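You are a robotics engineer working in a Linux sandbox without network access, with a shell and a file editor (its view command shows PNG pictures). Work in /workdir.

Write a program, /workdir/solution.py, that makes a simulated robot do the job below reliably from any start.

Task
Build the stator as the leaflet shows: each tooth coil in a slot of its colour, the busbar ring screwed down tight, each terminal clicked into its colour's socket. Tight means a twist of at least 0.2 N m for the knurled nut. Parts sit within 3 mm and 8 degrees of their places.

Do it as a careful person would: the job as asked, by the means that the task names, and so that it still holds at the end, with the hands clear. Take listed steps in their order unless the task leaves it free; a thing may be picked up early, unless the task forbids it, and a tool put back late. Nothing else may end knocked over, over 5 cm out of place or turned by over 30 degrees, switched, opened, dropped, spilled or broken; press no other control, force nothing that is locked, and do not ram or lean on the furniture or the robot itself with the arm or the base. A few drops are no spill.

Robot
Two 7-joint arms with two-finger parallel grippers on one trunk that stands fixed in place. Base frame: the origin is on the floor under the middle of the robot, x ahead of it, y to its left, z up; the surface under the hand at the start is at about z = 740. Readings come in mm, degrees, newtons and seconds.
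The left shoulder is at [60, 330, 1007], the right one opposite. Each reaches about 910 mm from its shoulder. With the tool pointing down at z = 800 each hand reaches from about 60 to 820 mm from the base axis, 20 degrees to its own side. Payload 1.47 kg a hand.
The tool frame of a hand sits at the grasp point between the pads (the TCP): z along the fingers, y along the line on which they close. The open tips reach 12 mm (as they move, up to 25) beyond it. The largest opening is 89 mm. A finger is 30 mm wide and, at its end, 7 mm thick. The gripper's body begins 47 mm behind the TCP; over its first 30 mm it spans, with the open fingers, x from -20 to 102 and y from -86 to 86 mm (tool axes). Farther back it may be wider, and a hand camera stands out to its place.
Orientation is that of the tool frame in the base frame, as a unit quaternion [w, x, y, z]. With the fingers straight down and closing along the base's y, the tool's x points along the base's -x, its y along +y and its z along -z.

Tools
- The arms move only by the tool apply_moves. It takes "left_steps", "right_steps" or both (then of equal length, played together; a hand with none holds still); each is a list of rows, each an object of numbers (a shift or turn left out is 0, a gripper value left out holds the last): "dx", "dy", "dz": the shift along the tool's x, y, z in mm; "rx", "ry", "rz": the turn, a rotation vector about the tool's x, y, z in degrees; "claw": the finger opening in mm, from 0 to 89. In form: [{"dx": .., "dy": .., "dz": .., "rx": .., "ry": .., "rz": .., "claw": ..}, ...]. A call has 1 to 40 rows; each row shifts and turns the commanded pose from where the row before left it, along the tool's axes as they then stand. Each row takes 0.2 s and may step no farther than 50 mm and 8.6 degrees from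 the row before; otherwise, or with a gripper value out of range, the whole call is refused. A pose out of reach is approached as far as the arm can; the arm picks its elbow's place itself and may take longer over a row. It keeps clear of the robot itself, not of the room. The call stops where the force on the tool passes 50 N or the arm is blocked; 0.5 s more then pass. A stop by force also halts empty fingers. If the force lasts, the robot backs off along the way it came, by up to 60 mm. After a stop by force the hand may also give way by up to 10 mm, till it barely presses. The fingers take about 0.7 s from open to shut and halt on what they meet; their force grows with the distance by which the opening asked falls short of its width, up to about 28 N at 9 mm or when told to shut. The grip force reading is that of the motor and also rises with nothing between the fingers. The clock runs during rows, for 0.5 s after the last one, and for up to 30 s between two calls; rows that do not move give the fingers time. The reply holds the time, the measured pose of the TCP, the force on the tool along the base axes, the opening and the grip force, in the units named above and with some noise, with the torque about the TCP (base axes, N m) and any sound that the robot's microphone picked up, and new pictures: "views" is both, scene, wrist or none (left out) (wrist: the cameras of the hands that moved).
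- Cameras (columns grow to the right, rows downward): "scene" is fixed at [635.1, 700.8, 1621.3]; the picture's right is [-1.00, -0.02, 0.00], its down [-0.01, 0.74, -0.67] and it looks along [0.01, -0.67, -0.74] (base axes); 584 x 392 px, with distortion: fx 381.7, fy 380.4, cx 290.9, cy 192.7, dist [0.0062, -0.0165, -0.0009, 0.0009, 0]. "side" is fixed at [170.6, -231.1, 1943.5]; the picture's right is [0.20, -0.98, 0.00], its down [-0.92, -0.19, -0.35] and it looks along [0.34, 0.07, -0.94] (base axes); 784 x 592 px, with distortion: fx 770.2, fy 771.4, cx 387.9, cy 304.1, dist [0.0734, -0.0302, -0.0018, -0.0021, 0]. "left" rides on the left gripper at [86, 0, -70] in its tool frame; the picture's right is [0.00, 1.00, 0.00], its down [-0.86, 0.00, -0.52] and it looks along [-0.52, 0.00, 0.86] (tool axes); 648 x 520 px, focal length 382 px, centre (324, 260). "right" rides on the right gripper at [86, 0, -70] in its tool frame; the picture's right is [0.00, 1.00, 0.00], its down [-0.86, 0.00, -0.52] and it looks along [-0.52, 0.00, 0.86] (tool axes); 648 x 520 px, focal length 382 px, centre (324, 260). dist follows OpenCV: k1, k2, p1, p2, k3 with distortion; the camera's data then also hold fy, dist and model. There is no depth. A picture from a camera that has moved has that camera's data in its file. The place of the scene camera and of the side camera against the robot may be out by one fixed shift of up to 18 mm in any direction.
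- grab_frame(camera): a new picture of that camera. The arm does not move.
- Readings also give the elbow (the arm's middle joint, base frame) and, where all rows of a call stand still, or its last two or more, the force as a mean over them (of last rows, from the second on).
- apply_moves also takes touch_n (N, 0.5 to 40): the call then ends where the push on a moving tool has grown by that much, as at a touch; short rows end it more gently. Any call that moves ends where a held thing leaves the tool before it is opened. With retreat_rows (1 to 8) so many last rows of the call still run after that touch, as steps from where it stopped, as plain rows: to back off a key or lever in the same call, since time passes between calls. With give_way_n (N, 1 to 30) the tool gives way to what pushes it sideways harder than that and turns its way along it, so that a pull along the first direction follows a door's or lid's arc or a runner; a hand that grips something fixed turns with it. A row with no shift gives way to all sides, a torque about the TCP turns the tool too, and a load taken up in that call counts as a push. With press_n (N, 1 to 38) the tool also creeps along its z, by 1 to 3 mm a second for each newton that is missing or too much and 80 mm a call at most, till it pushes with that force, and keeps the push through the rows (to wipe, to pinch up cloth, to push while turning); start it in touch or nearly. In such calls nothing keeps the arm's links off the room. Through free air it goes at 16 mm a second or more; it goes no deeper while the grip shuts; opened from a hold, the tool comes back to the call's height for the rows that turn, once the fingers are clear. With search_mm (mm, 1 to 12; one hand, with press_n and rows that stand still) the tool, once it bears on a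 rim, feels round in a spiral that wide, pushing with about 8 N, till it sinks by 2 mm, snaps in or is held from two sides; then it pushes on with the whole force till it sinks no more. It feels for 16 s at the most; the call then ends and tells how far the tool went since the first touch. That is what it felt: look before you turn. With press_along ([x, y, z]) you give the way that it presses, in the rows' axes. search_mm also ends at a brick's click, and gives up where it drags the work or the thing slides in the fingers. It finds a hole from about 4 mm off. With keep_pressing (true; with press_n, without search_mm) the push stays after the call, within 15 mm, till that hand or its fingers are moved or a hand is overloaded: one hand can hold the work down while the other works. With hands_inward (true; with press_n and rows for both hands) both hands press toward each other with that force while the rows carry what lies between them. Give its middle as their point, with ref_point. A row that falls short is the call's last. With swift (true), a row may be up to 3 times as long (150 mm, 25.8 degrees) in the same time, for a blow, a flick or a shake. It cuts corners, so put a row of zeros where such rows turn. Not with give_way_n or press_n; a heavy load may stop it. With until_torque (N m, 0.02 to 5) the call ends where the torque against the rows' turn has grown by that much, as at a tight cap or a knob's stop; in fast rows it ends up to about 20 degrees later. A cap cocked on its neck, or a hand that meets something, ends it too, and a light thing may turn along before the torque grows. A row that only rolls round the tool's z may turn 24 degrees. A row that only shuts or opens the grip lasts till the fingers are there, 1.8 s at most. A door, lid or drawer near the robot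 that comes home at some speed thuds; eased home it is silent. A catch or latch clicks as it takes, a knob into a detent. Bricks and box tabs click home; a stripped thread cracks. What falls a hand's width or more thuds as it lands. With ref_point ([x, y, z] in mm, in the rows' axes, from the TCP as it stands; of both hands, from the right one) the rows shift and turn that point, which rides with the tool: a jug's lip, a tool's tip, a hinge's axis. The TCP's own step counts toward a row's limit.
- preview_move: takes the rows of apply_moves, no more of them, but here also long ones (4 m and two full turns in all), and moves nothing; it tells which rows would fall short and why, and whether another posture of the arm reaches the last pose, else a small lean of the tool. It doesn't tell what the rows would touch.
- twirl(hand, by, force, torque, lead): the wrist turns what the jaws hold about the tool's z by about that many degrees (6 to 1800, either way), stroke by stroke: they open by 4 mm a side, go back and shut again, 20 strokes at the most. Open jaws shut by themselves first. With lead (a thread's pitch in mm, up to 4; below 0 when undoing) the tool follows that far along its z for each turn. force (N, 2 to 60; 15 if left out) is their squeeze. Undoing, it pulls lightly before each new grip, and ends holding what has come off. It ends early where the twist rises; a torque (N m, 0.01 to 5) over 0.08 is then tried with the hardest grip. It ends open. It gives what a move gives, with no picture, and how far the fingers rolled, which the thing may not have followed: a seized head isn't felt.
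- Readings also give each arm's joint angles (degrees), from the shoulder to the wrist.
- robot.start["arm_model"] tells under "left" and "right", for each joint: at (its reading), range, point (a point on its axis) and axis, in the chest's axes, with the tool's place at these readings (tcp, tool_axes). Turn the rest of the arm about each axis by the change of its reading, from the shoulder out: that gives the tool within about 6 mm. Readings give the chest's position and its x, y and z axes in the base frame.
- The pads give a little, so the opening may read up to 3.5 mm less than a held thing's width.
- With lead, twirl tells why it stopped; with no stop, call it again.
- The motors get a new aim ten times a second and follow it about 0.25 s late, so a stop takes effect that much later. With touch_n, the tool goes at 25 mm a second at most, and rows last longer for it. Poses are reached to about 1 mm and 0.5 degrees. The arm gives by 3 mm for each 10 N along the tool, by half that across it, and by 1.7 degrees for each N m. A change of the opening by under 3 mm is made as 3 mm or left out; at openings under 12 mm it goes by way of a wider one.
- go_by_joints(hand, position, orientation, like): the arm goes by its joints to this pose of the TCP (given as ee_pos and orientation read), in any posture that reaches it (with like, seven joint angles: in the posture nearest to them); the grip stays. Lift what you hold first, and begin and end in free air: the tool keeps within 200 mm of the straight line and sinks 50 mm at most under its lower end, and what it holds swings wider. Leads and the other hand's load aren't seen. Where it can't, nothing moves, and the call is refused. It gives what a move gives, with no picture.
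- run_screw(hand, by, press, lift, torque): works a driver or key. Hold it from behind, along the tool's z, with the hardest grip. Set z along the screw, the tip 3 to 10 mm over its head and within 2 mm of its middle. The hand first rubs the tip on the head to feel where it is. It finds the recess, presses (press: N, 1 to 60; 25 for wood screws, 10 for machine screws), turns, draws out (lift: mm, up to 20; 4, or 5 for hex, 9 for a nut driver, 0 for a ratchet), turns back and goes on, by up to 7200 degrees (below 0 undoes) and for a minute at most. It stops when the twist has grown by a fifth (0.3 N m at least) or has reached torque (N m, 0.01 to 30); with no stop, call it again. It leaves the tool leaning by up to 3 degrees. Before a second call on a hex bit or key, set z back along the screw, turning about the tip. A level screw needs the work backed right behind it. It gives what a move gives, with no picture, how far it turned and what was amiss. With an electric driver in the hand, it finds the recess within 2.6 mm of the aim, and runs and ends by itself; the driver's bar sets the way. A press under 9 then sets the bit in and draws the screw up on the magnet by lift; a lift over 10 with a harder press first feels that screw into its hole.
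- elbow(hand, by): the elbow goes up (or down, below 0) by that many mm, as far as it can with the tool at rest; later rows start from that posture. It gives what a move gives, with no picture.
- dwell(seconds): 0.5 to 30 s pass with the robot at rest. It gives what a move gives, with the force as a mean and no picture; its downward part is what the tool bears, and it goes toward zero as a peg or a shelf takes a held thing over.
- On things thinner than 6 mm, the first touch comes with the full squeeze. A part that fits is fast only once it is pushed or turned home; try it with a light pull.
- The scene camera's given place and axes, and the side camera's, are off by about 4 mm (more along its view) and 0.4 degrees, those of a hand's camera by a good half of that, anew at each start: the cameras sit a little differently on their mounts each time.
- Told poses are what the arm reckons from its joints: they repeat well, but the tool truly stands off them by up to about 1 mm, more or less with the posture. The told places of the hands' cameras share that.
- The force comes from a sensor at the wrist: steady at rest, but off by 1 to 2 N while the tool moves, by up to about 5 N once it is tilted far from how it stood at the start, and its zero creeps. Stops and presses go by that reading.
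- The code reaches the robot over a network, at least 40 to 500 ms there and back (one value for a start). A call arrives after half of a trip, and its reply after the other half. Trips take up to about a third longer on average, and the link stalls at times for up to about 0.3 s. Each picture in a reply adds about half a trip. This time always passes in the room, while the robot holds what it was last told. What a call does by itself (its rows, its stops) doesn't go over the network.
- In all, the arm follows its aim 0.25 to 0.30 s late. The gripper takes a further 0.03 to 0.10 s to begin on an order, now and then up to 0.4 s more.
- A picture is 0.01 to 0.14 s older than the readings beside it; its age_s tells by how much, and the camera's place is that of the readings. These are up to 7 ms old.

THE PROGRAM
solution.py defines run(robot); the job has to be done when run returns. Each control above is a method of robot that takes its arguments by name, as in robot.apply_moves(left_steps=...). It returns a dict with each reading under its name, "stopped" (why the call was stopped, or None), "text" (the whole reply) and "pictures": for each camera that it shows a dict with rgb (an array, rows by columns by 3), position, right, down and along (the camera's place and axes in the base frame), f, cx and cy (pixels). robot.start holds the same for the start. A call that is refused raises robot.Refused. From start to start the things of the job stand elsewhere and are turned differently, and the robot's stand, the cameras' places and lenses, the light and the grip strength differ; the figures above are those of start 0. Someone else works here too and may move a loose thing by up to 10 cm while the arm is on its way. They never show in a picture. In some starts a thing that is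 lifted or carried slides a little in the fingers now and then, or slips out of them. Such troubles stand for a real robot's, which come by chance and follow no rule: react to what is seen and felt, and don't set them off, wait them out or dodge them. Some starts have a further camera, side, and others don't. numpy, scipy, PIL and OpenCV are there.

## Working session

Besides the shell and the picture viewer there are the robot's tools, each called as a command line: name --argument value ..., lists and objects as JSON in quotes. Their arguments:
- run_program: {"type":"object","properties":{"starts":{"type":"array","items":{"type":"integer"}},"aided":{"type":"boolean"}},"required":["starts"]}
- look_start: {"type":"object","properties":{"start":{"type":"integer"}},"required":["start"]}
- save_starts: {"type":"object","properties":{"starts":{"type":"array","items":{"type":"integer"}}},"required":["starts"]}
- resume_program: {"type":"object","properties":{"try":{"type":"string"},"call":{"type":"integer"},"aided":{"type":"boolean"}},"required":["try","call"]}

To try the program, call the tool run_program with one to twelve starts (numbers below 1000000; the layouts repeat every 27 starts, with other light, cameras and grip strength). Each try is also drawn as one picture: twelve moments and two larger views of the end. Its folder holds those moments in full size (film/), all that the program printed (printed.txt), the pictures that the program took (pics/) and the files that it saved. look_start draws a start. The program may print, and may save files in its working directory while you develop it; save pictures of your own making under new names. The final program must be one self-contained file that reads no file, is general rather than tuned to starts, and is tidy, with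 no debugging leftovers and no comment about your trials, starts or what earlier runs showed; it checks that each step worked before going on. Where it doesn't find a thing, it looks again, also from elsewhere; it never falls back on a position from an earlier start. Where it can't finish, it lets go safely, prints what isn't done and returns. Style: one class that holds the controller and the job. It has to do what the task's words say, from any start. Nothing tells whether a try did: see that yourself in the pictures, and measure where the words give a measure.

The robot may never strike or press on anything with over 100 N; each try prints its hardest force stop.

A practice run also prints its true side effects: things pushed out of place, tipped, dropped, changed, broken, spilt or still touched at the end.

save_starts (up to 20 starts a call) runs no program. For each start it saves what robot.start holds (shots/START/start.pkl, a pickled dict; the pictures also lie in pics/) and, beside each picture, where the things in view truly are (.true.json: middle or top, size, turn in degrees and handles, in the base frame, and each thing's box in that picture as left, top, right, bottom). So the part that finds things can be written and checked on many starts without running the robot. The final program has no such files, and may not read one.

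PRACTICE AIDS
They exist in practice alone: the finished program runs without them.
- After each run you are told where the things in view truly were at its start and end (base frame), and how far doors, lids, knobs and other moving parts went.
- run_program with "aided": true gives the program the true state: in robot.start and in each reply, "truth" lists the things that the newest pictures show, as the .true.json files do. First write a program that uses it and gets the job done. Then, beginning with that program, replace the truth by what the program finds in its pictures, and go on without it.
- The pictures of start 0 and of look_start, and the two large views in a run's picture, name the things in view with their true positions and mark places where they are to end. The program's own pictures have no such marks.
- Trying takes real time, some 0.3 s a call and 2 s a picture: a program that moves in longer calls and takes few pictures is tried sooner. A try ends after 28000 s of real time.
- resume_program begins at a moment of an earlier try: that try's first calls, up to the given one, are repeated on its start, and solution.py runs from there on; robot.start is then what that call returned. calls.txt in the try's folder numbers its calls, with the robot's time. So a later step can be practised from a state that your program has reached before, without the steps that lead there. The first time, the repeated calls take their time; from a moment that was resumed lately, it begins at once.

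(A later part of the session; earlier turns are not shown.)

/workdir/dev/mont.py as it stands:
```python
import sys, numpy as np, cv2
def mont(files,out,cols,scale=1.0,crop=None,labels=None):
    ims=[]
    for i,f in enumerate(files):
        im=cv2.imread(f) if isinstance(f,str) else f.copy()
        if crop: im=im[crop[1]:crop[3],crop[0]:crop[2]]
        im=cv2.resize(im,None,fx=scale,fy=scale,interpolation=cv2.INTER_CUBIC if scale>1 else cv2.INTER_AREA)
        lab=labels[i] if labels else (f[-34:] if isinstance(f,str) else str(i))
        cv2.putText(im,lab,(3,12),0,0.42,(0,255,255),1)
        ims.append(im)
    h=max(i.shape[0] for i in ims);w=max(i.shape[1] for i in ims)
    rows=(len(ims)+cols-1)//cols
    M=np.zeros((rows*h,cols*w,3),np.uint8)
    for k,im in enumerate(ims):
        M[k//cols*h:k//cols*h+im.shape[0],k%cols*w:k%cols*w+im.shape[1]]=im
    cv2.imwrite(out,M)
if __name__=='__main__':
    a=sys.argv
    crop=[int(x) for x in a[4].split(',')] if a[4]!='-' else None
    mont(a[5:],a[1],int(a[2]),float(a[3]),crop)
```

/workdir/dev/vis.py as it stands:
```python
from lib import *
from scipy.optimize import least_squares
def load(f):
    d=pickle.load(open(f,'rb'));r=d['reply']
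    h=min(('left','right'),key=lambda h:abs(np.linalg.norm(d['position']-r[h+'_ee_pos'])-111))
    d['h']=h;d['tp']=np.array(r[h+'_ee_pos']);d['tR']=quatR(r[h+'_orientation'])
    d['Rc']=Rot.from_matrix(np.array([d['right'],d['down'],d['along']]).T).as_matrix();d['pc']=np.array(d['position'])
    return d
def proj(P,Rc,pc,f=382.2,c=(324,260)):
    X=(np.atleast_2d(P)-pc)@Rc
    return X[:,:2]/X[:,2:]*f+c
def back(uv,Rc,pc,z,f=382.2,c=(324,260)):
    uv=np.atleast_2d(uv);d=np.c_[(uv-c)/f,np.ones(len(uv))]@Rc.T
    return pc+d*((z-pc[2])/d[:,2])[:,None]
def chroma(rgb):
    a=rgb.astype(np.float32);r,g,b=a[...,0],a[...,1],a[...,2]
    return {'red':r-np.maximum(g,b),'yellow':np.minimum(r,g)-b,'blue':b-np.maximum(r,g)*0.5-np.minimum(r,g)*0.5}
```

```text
gj right [ 380. -560. 1090.] ike 0.0 [-36. -16.  -0. 113.  -0.  83.  -1.] err [0.3 0.7 0.3] [0.07 0.22 0.02] stop None q [-34.0, -16.4, -1.4, 113.5, -0.3, 82.7, -0.3] t 31.3

start 19: the program ran to its end; ended at 32 s after 20 calls; force stops 0; side effects: none; picture: runs/010_start19/film.png
truly, at the start (base frame, mm): red tooth coil middle [370.0, 256.0, 771.0], turned 22.0 degrees; yellow tooth coil middle [516.0, -313.0, 771.0], turned 9.0 degrees; blue tooth coil middle [677.0, 268.0, 771.0], turned -20.0 degrees; red tooth coil middle [648.0, -444.0, 771.0], turned 122.0 degrees; yellow tooth coil middle [461.0, -79.0, 771.0], turned 87.0 degrees; blue tooth coil middle [683.0, 350.0, 771.0], turned 164.0 degrees; red tooth coil middle [581.0, 378.0, 771.0], turned -105.0 degrees; yellow tooth coil middle [623.0, 85.0, 771.0], turned -54.0 degrees; blue tooth coil middle [560.0, -400.0, 771.0], turned -122.0 degrees; busbar ring middle [866.0, -399.0, 746.0], turned 103.0 degrees; knurled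 nut middle [470.0, 68.0, 747.0], turned -127.0 degrees; knurled nut middle [787.0, 232.0, 747.0], turned -62.0 degrees; red terminal middle [764.0, 340.0, 747.0], turned -34.0 degrees; yellow terminal middle [717.0, -51.0, 747.0], turned 107.0 degrees; blue terminal middle [619.0, 282.0, 747.0], turned -76.0 degrees
truly, at the end (base frame, mm): red tooth coil middle [370.0, 256.0, 771.0], turned 22.0 degrees; yellow tooth coil middle [516.0, -313.0, 771.0], turned 9.0 degrees; blue tooth coil middle [677.0, 268.0, 771.0], turned -20.0 degrees; red tooth coil middle [648.0, -444.0, 771.0], turned 122.0 degrees; yellow tooth coil middle [461.0, -79.0, 771.0], turned 87.0 degrees; blue tooth coil middle [683.0, 350.0, 771.0], turned 164.0 degrees; red tooth coil middle [581.0, 378.0, 771.0], turned -105.0 degrees; yellow tooth coil middle [623.0, 85.0, 771.0], turned -54.0 degrees; blue tooth coil middle [560.0, -400.0, 771.0], turned -122.0 degrees; busbar ring middle [866.0, -399.0, 746.0], turned 103.0 degrees; knurled nut middle [470.0, 68.0, 747.0], turned -127.0 degrees; knurled nut middle [787.0, 232.0, 747.0], turned -62.0 degrees; red terminal middle [764.0, 340.0, 747.0], turned -34.0 degrees; yellow terminal middle [717.0, -51.0, 747.0], turned 107.0 degrees; blue terminal middle [619.0, 282.0, 747.0], turned -76.0 degrees
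gj left [ 380.  560. 1090.] ike 0.0 [-36. -16.  -0. 113.  -0.  83.  -1.] err [-0.2 -0.3 -0.3] [ 0.25 -0.04 -0.17] stop None q [-31.6, -16.3, -3.4, 113.5, -1.2, 82.8, 0.5] t 3.5
gj right [ 380. -560. 1090.] ike 0.0 [-36. -16.  -0. 113.  -0.  83.  -1.] err [ 0.1 -0.5  0. ] [ 0.25  0.04 -0.2 ] stop None q [-34.6, -16.2, -1.0, 113.4, -0.1, 82.7, -0.8] t 7.1
gj left [ 662.3  450.  1105.7] ike 0.0 [-13.   4.  -0. 101.  10.  45. -18.] err [ 0.7 -0.7 -0. ] [ 0.11 -0.15  0.03] stop None q [-17.9, 4.3, 5.0, 100.9, 8.7, 45.0, -17.4] t 8.7
gj left [ 443.1  450.  1114.8] ike 0.0 [-21. -30.   0. 127.   8.  64. -23.] err [-0.3  0.1 -0.2] [ 0.13  0.15 -0.09] stop None q [-20.8, -29.9, -0.2, 127.0, 7.7, 64.1, -23.1] t 11.3
gj left [ 443.1  150.  1114.8] ike 0.0 [ 30. -24.   0. 122. -11.  65.  33.] err [-0.1 -0.3  0.3] [0.11 0.04 0.02] stop None q [30.6, -24.6, -0.3, 122.5, -11.3, 65.0, 33.6] t 14.2
gj left [ 662.3  150.  1105.7] ike 0.0 [ 19.   8.  -0.  97. -13.  47.  26.] err [-0.4  0.2 -1. ] [ 0.25 -0.15 -0.05] stop None q [24.4, 7.6, -5.4, 96.6, -12.7, 47.1, 25.6] t 16.6
gj left [ 380.  560. 1090.] ike 0.0 [-36. -16.  -0. 113.  -0.  83.  -1.] err [-1.2  0.5 -0.1] [-0.07  0.22 -0.17] stop None q [-34.7, -16.6, -1.0, 113.8, -0.2, 82.5, -0.6] t 19.6
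gj right [ 662.3 -450.  1105.7] ike 0.0 [-13.   4.  -0. 101.  10.  45. -18.] err [ 0.7 -0.1  0.6] [-0.03  0.21  0.11] stop None q [-20.5, 4.1, 7.7, 101.2, 8.6, 44.5, -17.4] t 21.3
gj right [ 443.1 -450.  1114.8] ike 0.0 [-21. -30.   0. 127.   8.  64. -23.] err [-0.2 -0.1 -0. ] [0.11 0.04 0.02] stop None q [-22.7, -29.8, 1.1, 126.7, 8.8, 64.5, -24.1] t 23.8
gj right [ 443.1 -150.  1114.8] ike 0.0 [ 30. -25.   0. 122. -11.  65.  33.] err [-0.2  1.1 -0. ] [-0.15 -0.08  0.21] stop None q [30.4, -24.3, -0.1, 122.2, -11.1, 65.3, 33.7] t 26.8
gj right [ 662.3 -150.  1105.7] ike 0.0 [ 19.   8.  -0.  97. -13.  47.  26.] err [ 0.4 -0.3 -0.4] [-0.17 -0.04  0.19] stop None q [24.2, 7.6, -5.1, 96.6, -12.8, 47.0, 25.8] t 29.4
gj right [ 380. -560. 1090.] ike 0.0 [-36. -16.  -0. 113.  -0.  83.  -1.] err [-0.6 -0.7  0.1] [0.07 0.22 0.02] stop None q [-34.3, -16.4, -1.2, 113.7, -0.3, 82.5, -0.5] t 32.3

start 21: the program ran to its end; ended at 37 s after 20 calls; force stops 0; side effects: none; picture: runs/010_start21/film.png
truly, at the start (base frame, mm): red tooth coil middle [635.0, 281.0, 771.0], turned -37.0 degrees; yellow tooth coil middle [565.0, -95.0, 771.0], turned 15.0 degrees; blue tooth coil middle [597.0, 633.0, 771.0], turned 69.0 degrees; red tooth coil middle [618.0, -251.0, 771.0], turned 84.0 degrees; yellow tooth coil middle [540.0, 536.0, 771.0], turned -120.0 degrees; blue tooth coil middle [499.0, 395.0, 771.0], turned -4.0 degrees; red tooth coil middle [762.0, 4.0, 771.0], turned -115.0 degrees; yellow tooth coil middle [779.0, 126.0, 771.0], turned -89.0 degrees; blue tooth coil middle [624.0, -74.0, 771.0], turned 130.0 degrees; busbar ring middle [799.0, -284.0, 746.0], turned 45.0 degrees; knurled nut middle [651.0, 431.0, 747.0], turned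 92.0 degrees; knurled nut middle [505.0, 481.0, 747.0], turned -19.0 degrees; red terminal middle [725.0, 102.0, 747.0], turned 2.0 degrees; yellow terminal middle [719.0, 489.0, 747.0], turned -152.0 degrees; blue terminal middle [741.0, 198.0, 747.0], turned -136.0 degrees; terminal holder middle [715.0, 360.0, 747.0], turned -90.0 degrees
truly, at the end (base frame, mm): red tooth coil middle [635.0, 281.0, 771.0], turned -37.0 degrees; yellow tooth coil middle [565.0, -95.0, 771.0], turned 15.0 degrees; blue tooth coil middle [597.0, 633.0, 771.0], turned 69.0 degrees; red tooth coil middle [618.0, -251.0, 771.0], turned 84.0 degrees; yellow tooth coil middle [540.0, 536.0, 771.0], turned -120.0 degrees; blue tooth coil middle [499.0, 395.0, 771.0], turned -4.0 degrees; red tooth coil middle [762.0, 4.0, 771.0], turned -115.0 degrees; yellow tooth coil middle [779.0, 126.0, 771.0], turned -89.0 degrees; blue tooth coil middle [624.0, -74.0, 771.0], turned 130.0 degrees; busbar ring middle [799.0, -284.0, 746.0], turned 45.0 degrees; knurled nut middle [651.0, 431.0, 747.0], turned 92.0 degrees; knurled nut middle [505.0, 481.0, 747.0], turned -19.0 degrees; red terminal middle [725.0, 102.0, 747.0], turned 2.0 degrees; yellow terminal middle [719.0, 489.0, 747.0], turned -152.0 degrees; blue terminal middle [741.0, 198.0, 747.0], turned -136.0 degrees
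gj left [ 380.  560. 1090.] ike 0.0 [-36. -16.  -0. 113.  -0.  83.  -1.] err [0.  0.  0.2] [-0.14  0.07  0.09] stop None q [-34.2, -16.3, -1.3, 113.5, -0.3, 82.7, -0.5] t 3.7
gj right [ 380. -560. 1090.] ike 0.0 [-36. -16.  -0. 113.  -0.  83.  -1.] err [ 0.1 -0.2  0.1] [ 0.18 -0.18  0.02] stop None q [-34.2, -16.0, -1.4, 113.2, -0.2, 83.0, -0.5] t 7.3
gj left [ 662.3  450.  1105.7] ike 0.0 [-13.   4.  -0. 101.  10.  45. -18.] err [ 0.1 -0.4  0.4] [ 0.   -0.51  0.  ] stop None q [-20.3, 4.5, 7.5, 100.5, 8.4, 45.6, -17.4] t 8.9
gj left [ 443.1  450.  1114.8] ike 0.0 [-21. -30.   0. 127.   8.  64. -23.] err [ 0.2 -0.1  0.3] [ 0.36  0.15 -0.05] stop None q [-22.5, -29.8, 1.2, 126.7, 8.3, 64.4, -23.6] t 12.3
gj left [ 443.1  150.  1114.8] ike 0.0 [ 30. -24.   0. 122. -11.  65.  33.] err [ 0.4  0.4 -0.1] [ 0.13 -0.08 -0.09] stop None q [30.8, -24.3, -0.5, 122.2, -11.3, 65.3, 33.6] t 16.1
gj left [ 662.3  150.  1105.7] ike 0.0 [ 19.   8.  -0.  96. -13.  47.  26.] err [-0.1  0.3 -0.2] [-0.16 -0.04 -0.28] stop None q [24.5, 7.6, -5.6, 96.7, -12.1, 46.9, 25.4] t 19.3
gj left [ 380.  560. 1090.] ike 0.0 [-36. -16.  -0. 113.  -0.  83.  -1.] err [ 0.6 -1.3 -0.6] [ 0.14 -0.07  0.09] stop None q [-33.8, -16.2, -1.4, 113.5, -0.5, 82.8, -0.2] t 23.0
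gj right [ 662.3 -450.  1105.7] ike 0.0 [-13.   4.  -0. 101.  10.  45. -18.] err [ 0.2  0.6 -0.3] [-0.11 -0.15 -0.03] stop None q [-20.2, 4.2, 7.4, 101.0, 8.4, 44.9, -17.3] t 24.8
gj right [ 443.1 -450.  1114.8] ike 0.0 [-21. -30.   0. 127.   8.  64. -23.] err [0.1 0.1 0.4] [ 0.02  0.17 -0.11] stop None q [-22.3, -29.8, 0.9, 126.8, 8.6, 64.4, -24.0] t 27.4
gj right [ 443.1 -150.  1114.8] ike 0.0 [ 30. -25.   0. 122. -11.  65.  33.] err [0.2 0.9 0.4] [-0.21  0.15 -0.15] stop None q [28.8, -24.4, 1.2, 122.3, -10.6, 65.1, 32.8] t 30.4
gj right [ 662.3 -150.  1105.7] ike 0.0 [ 19.   8.  -0.  97. -13.  47.  26.] err [-0.1 -0.3 -0.2] [-0.08 -0.4  -0.14] stop None q [22.7, 7.8, -3.6, 96.2, -12.6, 47.6, 25.3] t 32.9
gj right [ 380. -560. 1090.] ike 0.0 [-36. -16.  -0. 113.  -0.  83.  -1.] err [0.9 0.4 0.1] [ 0.11 -0.03  0.17] stop None q [-34.5, -16.2, -1.0, 113.4, -0.2, 82.8, -0.3] t 36.6

start 22: the program ran to its end; ended at 39 s after 20 calls; force stops 0; side effects: none; picture: runs/010_start22/film.png
truly, at the start (base frame, mm): red tooth coil middle [662.0, 187.0, 771.0], turned 138.0 degrees; yellow tooth coil middle [584.0, -123.0, 771.0], turned 113.0 degrees; blue tooth coil middle [433.0, 174.0, 771.0], turned -17.0 degrees; red tooth coil middle [486.0, -308.0, 771.0], turned 60.0 degrees; yellow tooth coil middle [440.0, 287.0, 771.0], turned -180.0 degrees; blue tooth coil middle [561.0, 378.0, 771.0], turned -148.0 degrees; red tooth coil middle [648.0, 521.0, 771.0], turned 19.0 degrees; yellow tooth coil middle [650.0, 469.0, 771.0], turned 84.0 degrees; blue tooth coil middle [416.0, -55.0, 771.0], turned -40.0 degrees; busbar ring middle [825.0, -285.0, 746.0], turned 107.0 degrees; knurled nut middle [606.0, 315.0, 747.0], turned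 14.0 degrees; knurled nut middle [786.0, 404.0, 747.0], turned 53.0 degrees; red terminal middle [427.0, 114.0, 747.0], turned -135.0 degrees; yellow terminal middle [586.0, 234.0, 747.0], turned -21.0 degrees; blue terminal middle [735.0, 438.0, 747.0], turned 78.0 degrees
truly, at the end (base frame, mm): red tooth coil middle [662.0, 187.0, 771.0], turned 138.0 degrees; yellow tooth coil middle [584.0, -123.0, 771.0], turned 113.0 degrees; blue tooth coil middle [433.0, 174.0, 771.0], turned -17.0 degrees; red tooth coil middle [486.0, -308.0, 771.0], turned 60.0 degrees; yellow tooth coil middle [440.0, 287.0, 771.0], turned -180.0 degrees; blue tooth coil middle [561.0, 378.0, 771.0], turned -148.0 degrees; red tooth coil middle [648.0, 521.0, 771.0], turned 19.0 degrees; yellow tooth coil middle [650.0, 469.0, 771.0], turned 84.0 degrees; blue tooth coil middle [416.0, -55.0, 771.0], turned -40.0 degrees; busbar ring middle [825.0, -285.0, 746.0], turned 107.0 degrees; knurled nut middle [606.0, 315.0, 747.0], turned 14.0 degrees; knurled nut middle [786.0, 404.0, 747.0], turned 53.0 degrees; red terminal middle [427.0, 114.0, 747.0], turned -135.0 degrees; yellow terminal middle [586.0, 234.0, 747.0], turned -21.0 degrees; blue terminal middle [735.0, 438.0, 747.0], turned 78.0 degrees
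gj left [ 380.  560. 1090.] ike 0.0 [-36. -16.  -0. 113.  -0.  83.  -1.] err [ 0.5  0.1 -0.2] [-0.03  0.11 -0.28] stop None q [-34.3, -16.3, -1.2, 113.5, -0.3, 82.6, -0.1] t 3.6
gj right [ 380. -560. 1090.] ike 0.0 [-36. -16.  -0. 113.  -0.  83.  -1.] err [-0.6 -0.5  0.2] [ 0.25  0.04 -0.2 ] stop None q [-34.8, -16.3, -1.0, 113.5, 0.0, 82.8, -0.9] t 7.4
gj left [ 662.3  450.  1105.7] ike 0.0 [-13.   4.  -0. 101.  10.  45. -18.] err [-0.2  0.6  0.2] [ 0.14 -0.15 -0.08] stop None q [-20.3, 4.3, 7.4, 100.9, 8.5, 45.0, -17.3] t 9.9
gj left [ 443.1  450.  1114.8] ike 0.0 [-21. -30.   0. 127.   8.  64. -23.] err [-0.2 -0.2  0.1] [ 0.04  0.28 -0.23] stop None q [-22.5, -29.9, 1.1, 127.0, 8.7, 64.2, -23.8] t 13.4
gj left [ 443.1  150.  1114.8] ike 0.0 [ 30. -25.   0. 122. -11.  65.  33.] err [-0.  -0.7 -0.2] [0.07 0.15 0.25] stop None q [30.8, -24.5, -0.5, 122.4, -11.3, 64.9, 33.4] t 16.7
gj left [ 662.3  150.  1105.7] ike 0.0 [ 19.   8.  -0.  97. -13.  47.  26.] err [-1.1 -0.1  0.5] [ 0.19 -0.04  0.17] stop None q [24.7, 7.5, -5.6, 96.6, -12.7, 47.2, 25.5] t 20.3
gj left [ 380.  560. 1090.] ike 0.0 [-36. -16.  -0. 113.  -0.  83.  -1.] err [ 0.3 -0.6  0. ] [-0.18  0.18 -0.02] stop None q [-34.4, -16.4, -1.1, 113.7, -0.1, 82.5, -0.5] t 25.1
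gj right [ 662.3 -450.  1105.7] ike 0.0 [-13.   4.  -0. 101.  10.  45. -18.] err [ 0.8  0.3 -0.8] [-0.08 -0.04 -0.14] stop None q [-20.7, 4.3, 7.9, 101.1, 8.6, 44.8, -17.6] t 26.8
gj right [ 443.1 -450.  1114.8] ike 0.0 [-21. -30.   0. 127.   8.  64. -23.] err [-0.4  0.3  0.1] [-0.13  0.39  0.09] stop None q [-22.8, -30.1, 1.3, 127.1, 8.8, 64.1, -24.0] t 29.5
gj right [ 443.1 -150.  1114.8] ike 0.0 [ 30. -25.   0. 122. -11.  65.  33.] err [0.2 0.2 0.2] [-0.25 -0.3   0.07] stop None q [30.7, -24.2, -0.4, 122.0, -11.2, 65.5, 33.5] t 32.8
gj right [ 662.3 -150.  1105.7] ike 0.0 [ 19.   8.  -0.  97. -13.  47.  26.] err [ 0.3 -0.4  0.4] [-0.06 -0.51  0.22] stop None q [24.3, 7.9, -5.4, 96.0, -12.0, 47.7, 25.2] t 35.5
gj right [ 380. -560. 1090.] ike 0.0 [-36. -16.  -0. 113.  -0.  83.  -1.] err [-0.8 -1.  -0.5] [0.29 0.15 0.02] stop None q [-34.5, -16.4, -1.3, 113.7, 0.0, 82.6, -0.8] t 38.5

start 25: the program ran to its end; ended at 36 s after 20 calls; force stops 0; side effects: none; picture: runs/010_start25/film.png
truly, at the start (base frame, mm): red tooth coil middle [584.0, 282.0, 771.0], turned 61.0 degrees; yellow tooth coil middle [549.0, -304.0, 771.0], turned -82.0 degrees; blue tooth coil middle [500.0, 404.0, 771.0], turned -33.0 degrees; red tooth coil middle [637.0, -284.0, 771.0], turned 155.0 degrees; yellow tooth coil middle [686.0, 145.0, 771.0], turned 24.0 degrees; blue tooth coil middle [653.0, 219.0, 771.0], turned 8.0 degrees; red tooth coil middle [593.0, 85.0, 771.0], turned -140.0 degrees; yellow tooth coil middle [854.0, 223.0, 771.0], turned 118.0 degrees; blue tooth coil middle [512.0, -458.0, 771.0], turned -168.0 degrees; busbar ring middle [757.0, -405.0, 746.0], turned -85.0 degrees; knurled nut middle [481.0, 74.0, 747.0], turned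 -99.0 degrees; knurled nut middle [734.0, 261.0, 747.0], turned -132.0 degrees; red terminal middle [738.0, 344.0, 747.0], turned -151.0 degrees; yellow terminal middle [811.0, -18.0, 747.0], turned 2.0 degrees; blue terminal middle [596.0, 201.0, 747.0], turned -58.0 degrees
truly, at the end (base frame, mm): red tooth coil middle [584.0, 282.0, 771.0], turned 61.0 degrees; yellow tooth coil middle [549.0, -304.0, 771.0], turned -82.0 degrees; blue tooth coil middle [500.0, 404.0, 771.0], turned -33.0 degrees; red tooth coil middle [637.0, -284.0, 771.0], turned 155.0 degrees; yellow tooth coil middle [686.0, 145.0, 771.0], turned 24.0 degrees; blue tooth coil middle [653.0, 219.0, 771.0], turned 8.0 degrees; red tooth coil middle [593.0, 85.0, 771.0], turned -140.0 degrees; yellow tooth coil middle [854.0, 223.0, 771.0], turned 118.0 degrees; blue tooth coil middle [512.0, -458.0, 771.0], turned -168.0 degrees; busbar ring middle [757.0, -405.0, 746.0], turned -85.0 degrees; knurled nut middle [481.0, 74.0, 747.0], turned -99.0 degrees; knurled nut middle [734.0, 261.0, 747.0], turned -132.0 degrees; red terminal middle [738.0, 344.0, 747.0], turned -151.0 degrees; yellow terminal middle [811.0, -18.0, 747.0], turned 2.0 degrees; blue terminal middle [596.0, 201.0, 747.0], turned -58.0 degrees
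gj left [ 380.  560. 1090.] ike 0.0 [-36. -16.  -0. 113.  -0.  83.  -1.] err [ 0.2  0.  -0.3] [-0.22 -0.07  0.09] stop None q [-33.5, -16.2, -2.0, 113.4, -0.3, 82.8, -0.4] t 4.0
gj right [ 380. -560. 1090.] ike 0.0 [-36. -16.  -0. 113.  -0.  83.  -1.] err [-0.5 -0.3  0.6] [-0.03 -0.11  0.28] stop None q [-34.3, -16.2, -1.2, 113.3, -0.4, 83.0, -0.2] t 7.5
gj left [ 662.3  450.  1105.7] ike 0.0 [-13.   4.  -0. 101.  10.  45. -18.] err [ 0.9 -0.2  0.2] [-0.27 -0.26 -0.31] stop None q [-19.7, 4.5, 6.8, 100.6, 8.8, 45.3, -17.3] t 9.1
gj left [ 443.1  450.  1114.8] ike 0.0 [-21. -30.   0. 127.   8.  64. -23.] err [ 0.8 -0.3 -0.6] [ 0.25  0.04 -0.07] stop None q [-22.0, -29.7, 0.8, 126.8, 8.2, 64.2, -23.4] t 12.4
gj left [ 443.1  150.  1114.8] ike 0.0 [ 30. -25.   0. 122. -11.  65.  33.] err [-0.3 -0.8  0.1] [ 0.25 -0.08 -0.07] stop None q [30.5, -24.3, -0.2, 122.2, -11.2, 65.3, 33.7] t 16.3
gj left [ 662.3  150.  1105.7] ike 0.0 [ 19.   8.  -0.  97. -13.  47.  26.] err [ 0.3  0.2 -0.5] [ 0.03 -0.15 -0.11] stop None q [24.1, 7.7, -5.2, 96.4, -12.4, 47.2, 25.5] t 18.8
gj left [ 380.  560. 1090.] ike 0.0 [-36. -16.  -0. 113.  -0.  83.  -1.] err [ 1.1 -0.8 -0.2] [0.07 0.14 0.09] stop None q [-34.4, -16.2, -0.9, 113.5, -0.3, 82.7, -0.3] t 22.5
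gj right [ 662.3 -450.  1105.7] ike 0.0 [-13.   4.  -0. 101.  10.  45. -18.] err [0.4 0.  0.6] [0.  0.1 0. ] stop None q [-20.4, 4.2, 7.5, 101.0, 8.8, 44.8, -17.6] t 24.1
gj right [ 443.1 -450.  1114.8] ike 0.0 [-21. -30.   0. 127.   8.  64. -23.] err [ 0.1  0.2 -0.3] [-0.36  0.15  0.05] stop None q [-22.5, -29.9, 1.2, 127.0, 8.4, 64.1, -23.6] t 26.7
gj right [ 443.1 -150.  1114.8] ike 0.0 [ 30. -24.   0. 122. -11.  65.  33.] err [-0.5  0.5 -0.1] [0.09 0.15 0.13] stop None q [30.5, -24.6, -0.3, 122.6, -11.1, 64.9, 33.5] t 29.9
gj right [ 662.3 -150.  1105.7] ike 0.0 [ 19.   8.  -0.  97. -13.  47.  26.] err [ 0.7  0.1 -0.6] [-0.25 -0.4   0.05] stop None q [24.1, 8.0, -5.1, 95.9, -12.5, 47.7, 25.4] t 32.5
gj right [ 380. -560. 1090.] ike 0.0 [-36. -16.  -0. 113.  -0.  83.  -1.] err [-0.5 -0.7  0.1] [-0.03 -0.11  0.02] stop None q [-34.3, -16.1, -1.3, 113.3, -0.3, 82.9, -0.5] t 35.4
```

```bash
cd /workdir; cat > tmp/a.py <<'E'
import sys;sys.path.insert(0,'dev')
from vis import *
from mont import mont
ims=[];lab=[]
for s in (1,2,3,4,7,8,12,13,19,21,22,25):
    V=pickle.load(open(f'runs/010_start{s}/views.pkl','rb'))
    g=np.mgrid[1100:250:-2.5,700:-700:-2.5];P=np.c_[g[0].ravel(),g[1].ravel(),np.full(g[0].size,740)]
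    acc=np.zeros(g[0].shape+(3,),np.uint8);best=np.full(g[0].shape,1e9)
    for v in V:
        Rc=np.array([v['right'],v['down'],v['along']]).T
        uv=proj(P,Rc,v['position']).reshape(g[0].shape+(2,)).astype(np.float32)
        im=cv2.remap(v['rgb'][...,::-1],uv[...,0],uv[...,1],cv2.INTER_LINEAR)
        d=np.hypot(g[0]-v['position'][0],g[1]-v['position'][1]);d[(uv[...,1]>315)&(abs(uv[...,0]-324)>135)]=1e9;d[(uv[...,1]<0)|(uv[...,1]>515)|(uv[...,0]<0)|(uv[...,0]>647)]=1e9
        m=d<best;acc[m]=im[m];best[m]=d[m]
    ims.append(acc);lab.append(str(s))
mont(ims,'tmp/m.png',3,1.0,labels=lab)
E
python3 tmp/a.py
```

```text
(no output)
```

View /workdir/tmp/m.png

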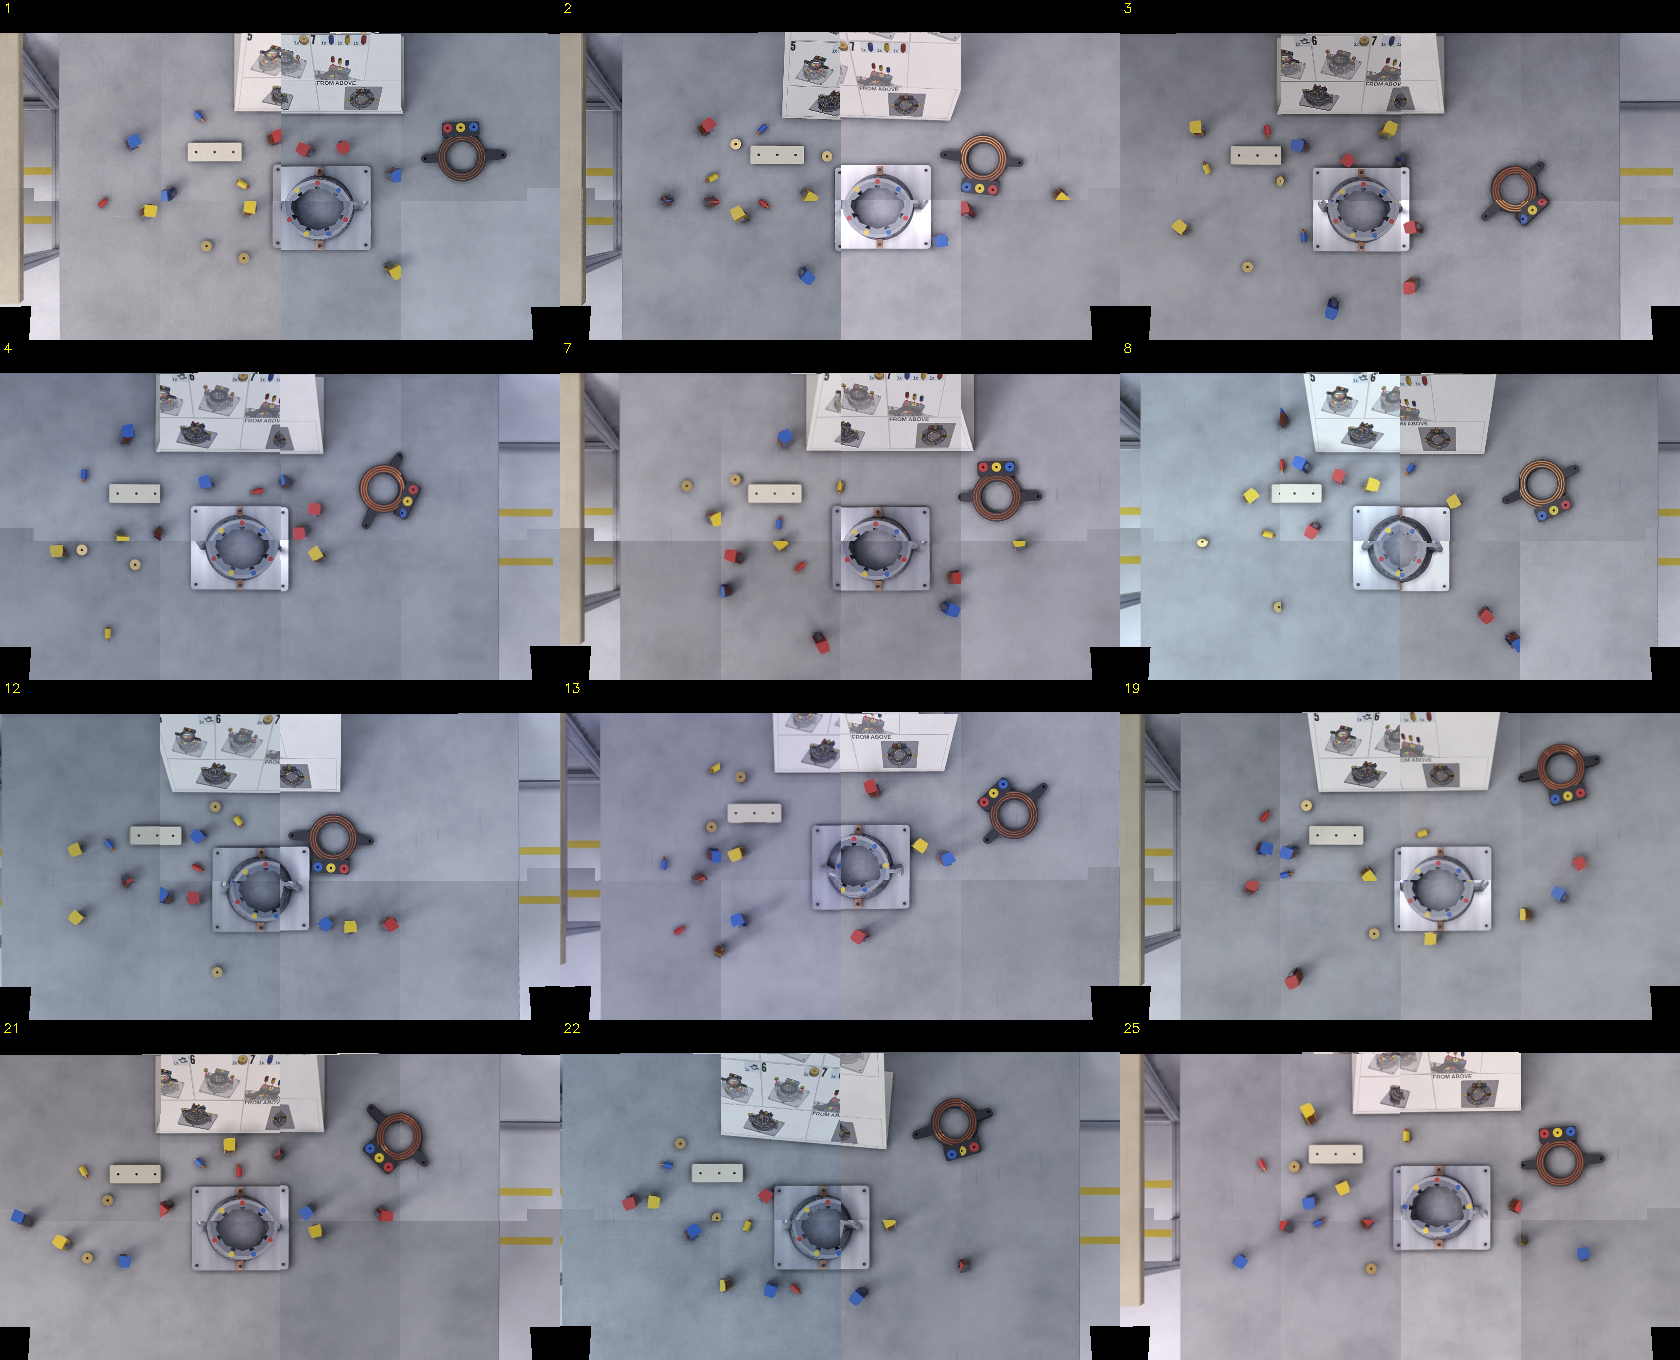

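```bash
cd /workdir; cat > tmp/a.py <<'E'
import sys;sys.path.insert(0,'dev')
from vis import *
from mont import mont
def balance(rgb):
    a=rgb.astype(np.float32);s=a[::4,::4].reshape(-1,3);mx=s.max(1);mn=s.min(1)
    g=s[(mx>70)&(mx<235)&(mx-mn<0.25*mx)];m=np.median(g/g.mean(1,keepdims=True),0)
    return a/m
ims=[]
for f,c in (('004_start0/coil0',(250,160,410,340)),('004_start0/coil3',(240,160,400,340)),('005_start0/up',(240,220,400,400)),('007_start0/tpre',(500,0,648,180)),('007_start0/tpre',(20,80,200,260)),('007_start0/tpre',(240,230,400,410)),('007_start0/thover',(240,230,400,410)),('006_start0/nuthover',(240,240,400,420))):
    a=balance(cv2.imread(f'runs/{f}.png')[...,::-1]);a=cv2.GaussianBlur(a,(0,0),.7)[c[1]:c[3],c[0]:c[2]]
    hsv=cv2.cvtColor(a/255,cv2.COLOR_RGB2HSV);h=(hsv[...,0]+60)%360-60;sat=(a.max(2)-a.min(2))/(a.max(2)+8)
    o=np.zeros(a.shape,np.uint8)
    for lo,hi,col in((-30,7,(0,0,255)),(7,11,(255,0,255)),(11,15,(255,128,255)),(15,30,(0,128,255)),(30,36,(0,160,0)),(36,43,(0,255,0)),(43,70,(0,255,255)),(190,260,(255,80,0))):
        o[(h>=lo)&(h<hi)]=col
    o=(o*np.clip((sat-.1)/.4,0,1)[...,None]).astype(np.uint8)
    ims.append(np.vstack([np.clip(a[...,::-1]*1.2,0,255).astype(np.uint8),o]))
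mont(ims,'tmp/m.png',4,2.0)
E
python3 tmp/a.py
```

```text
(no output)
```

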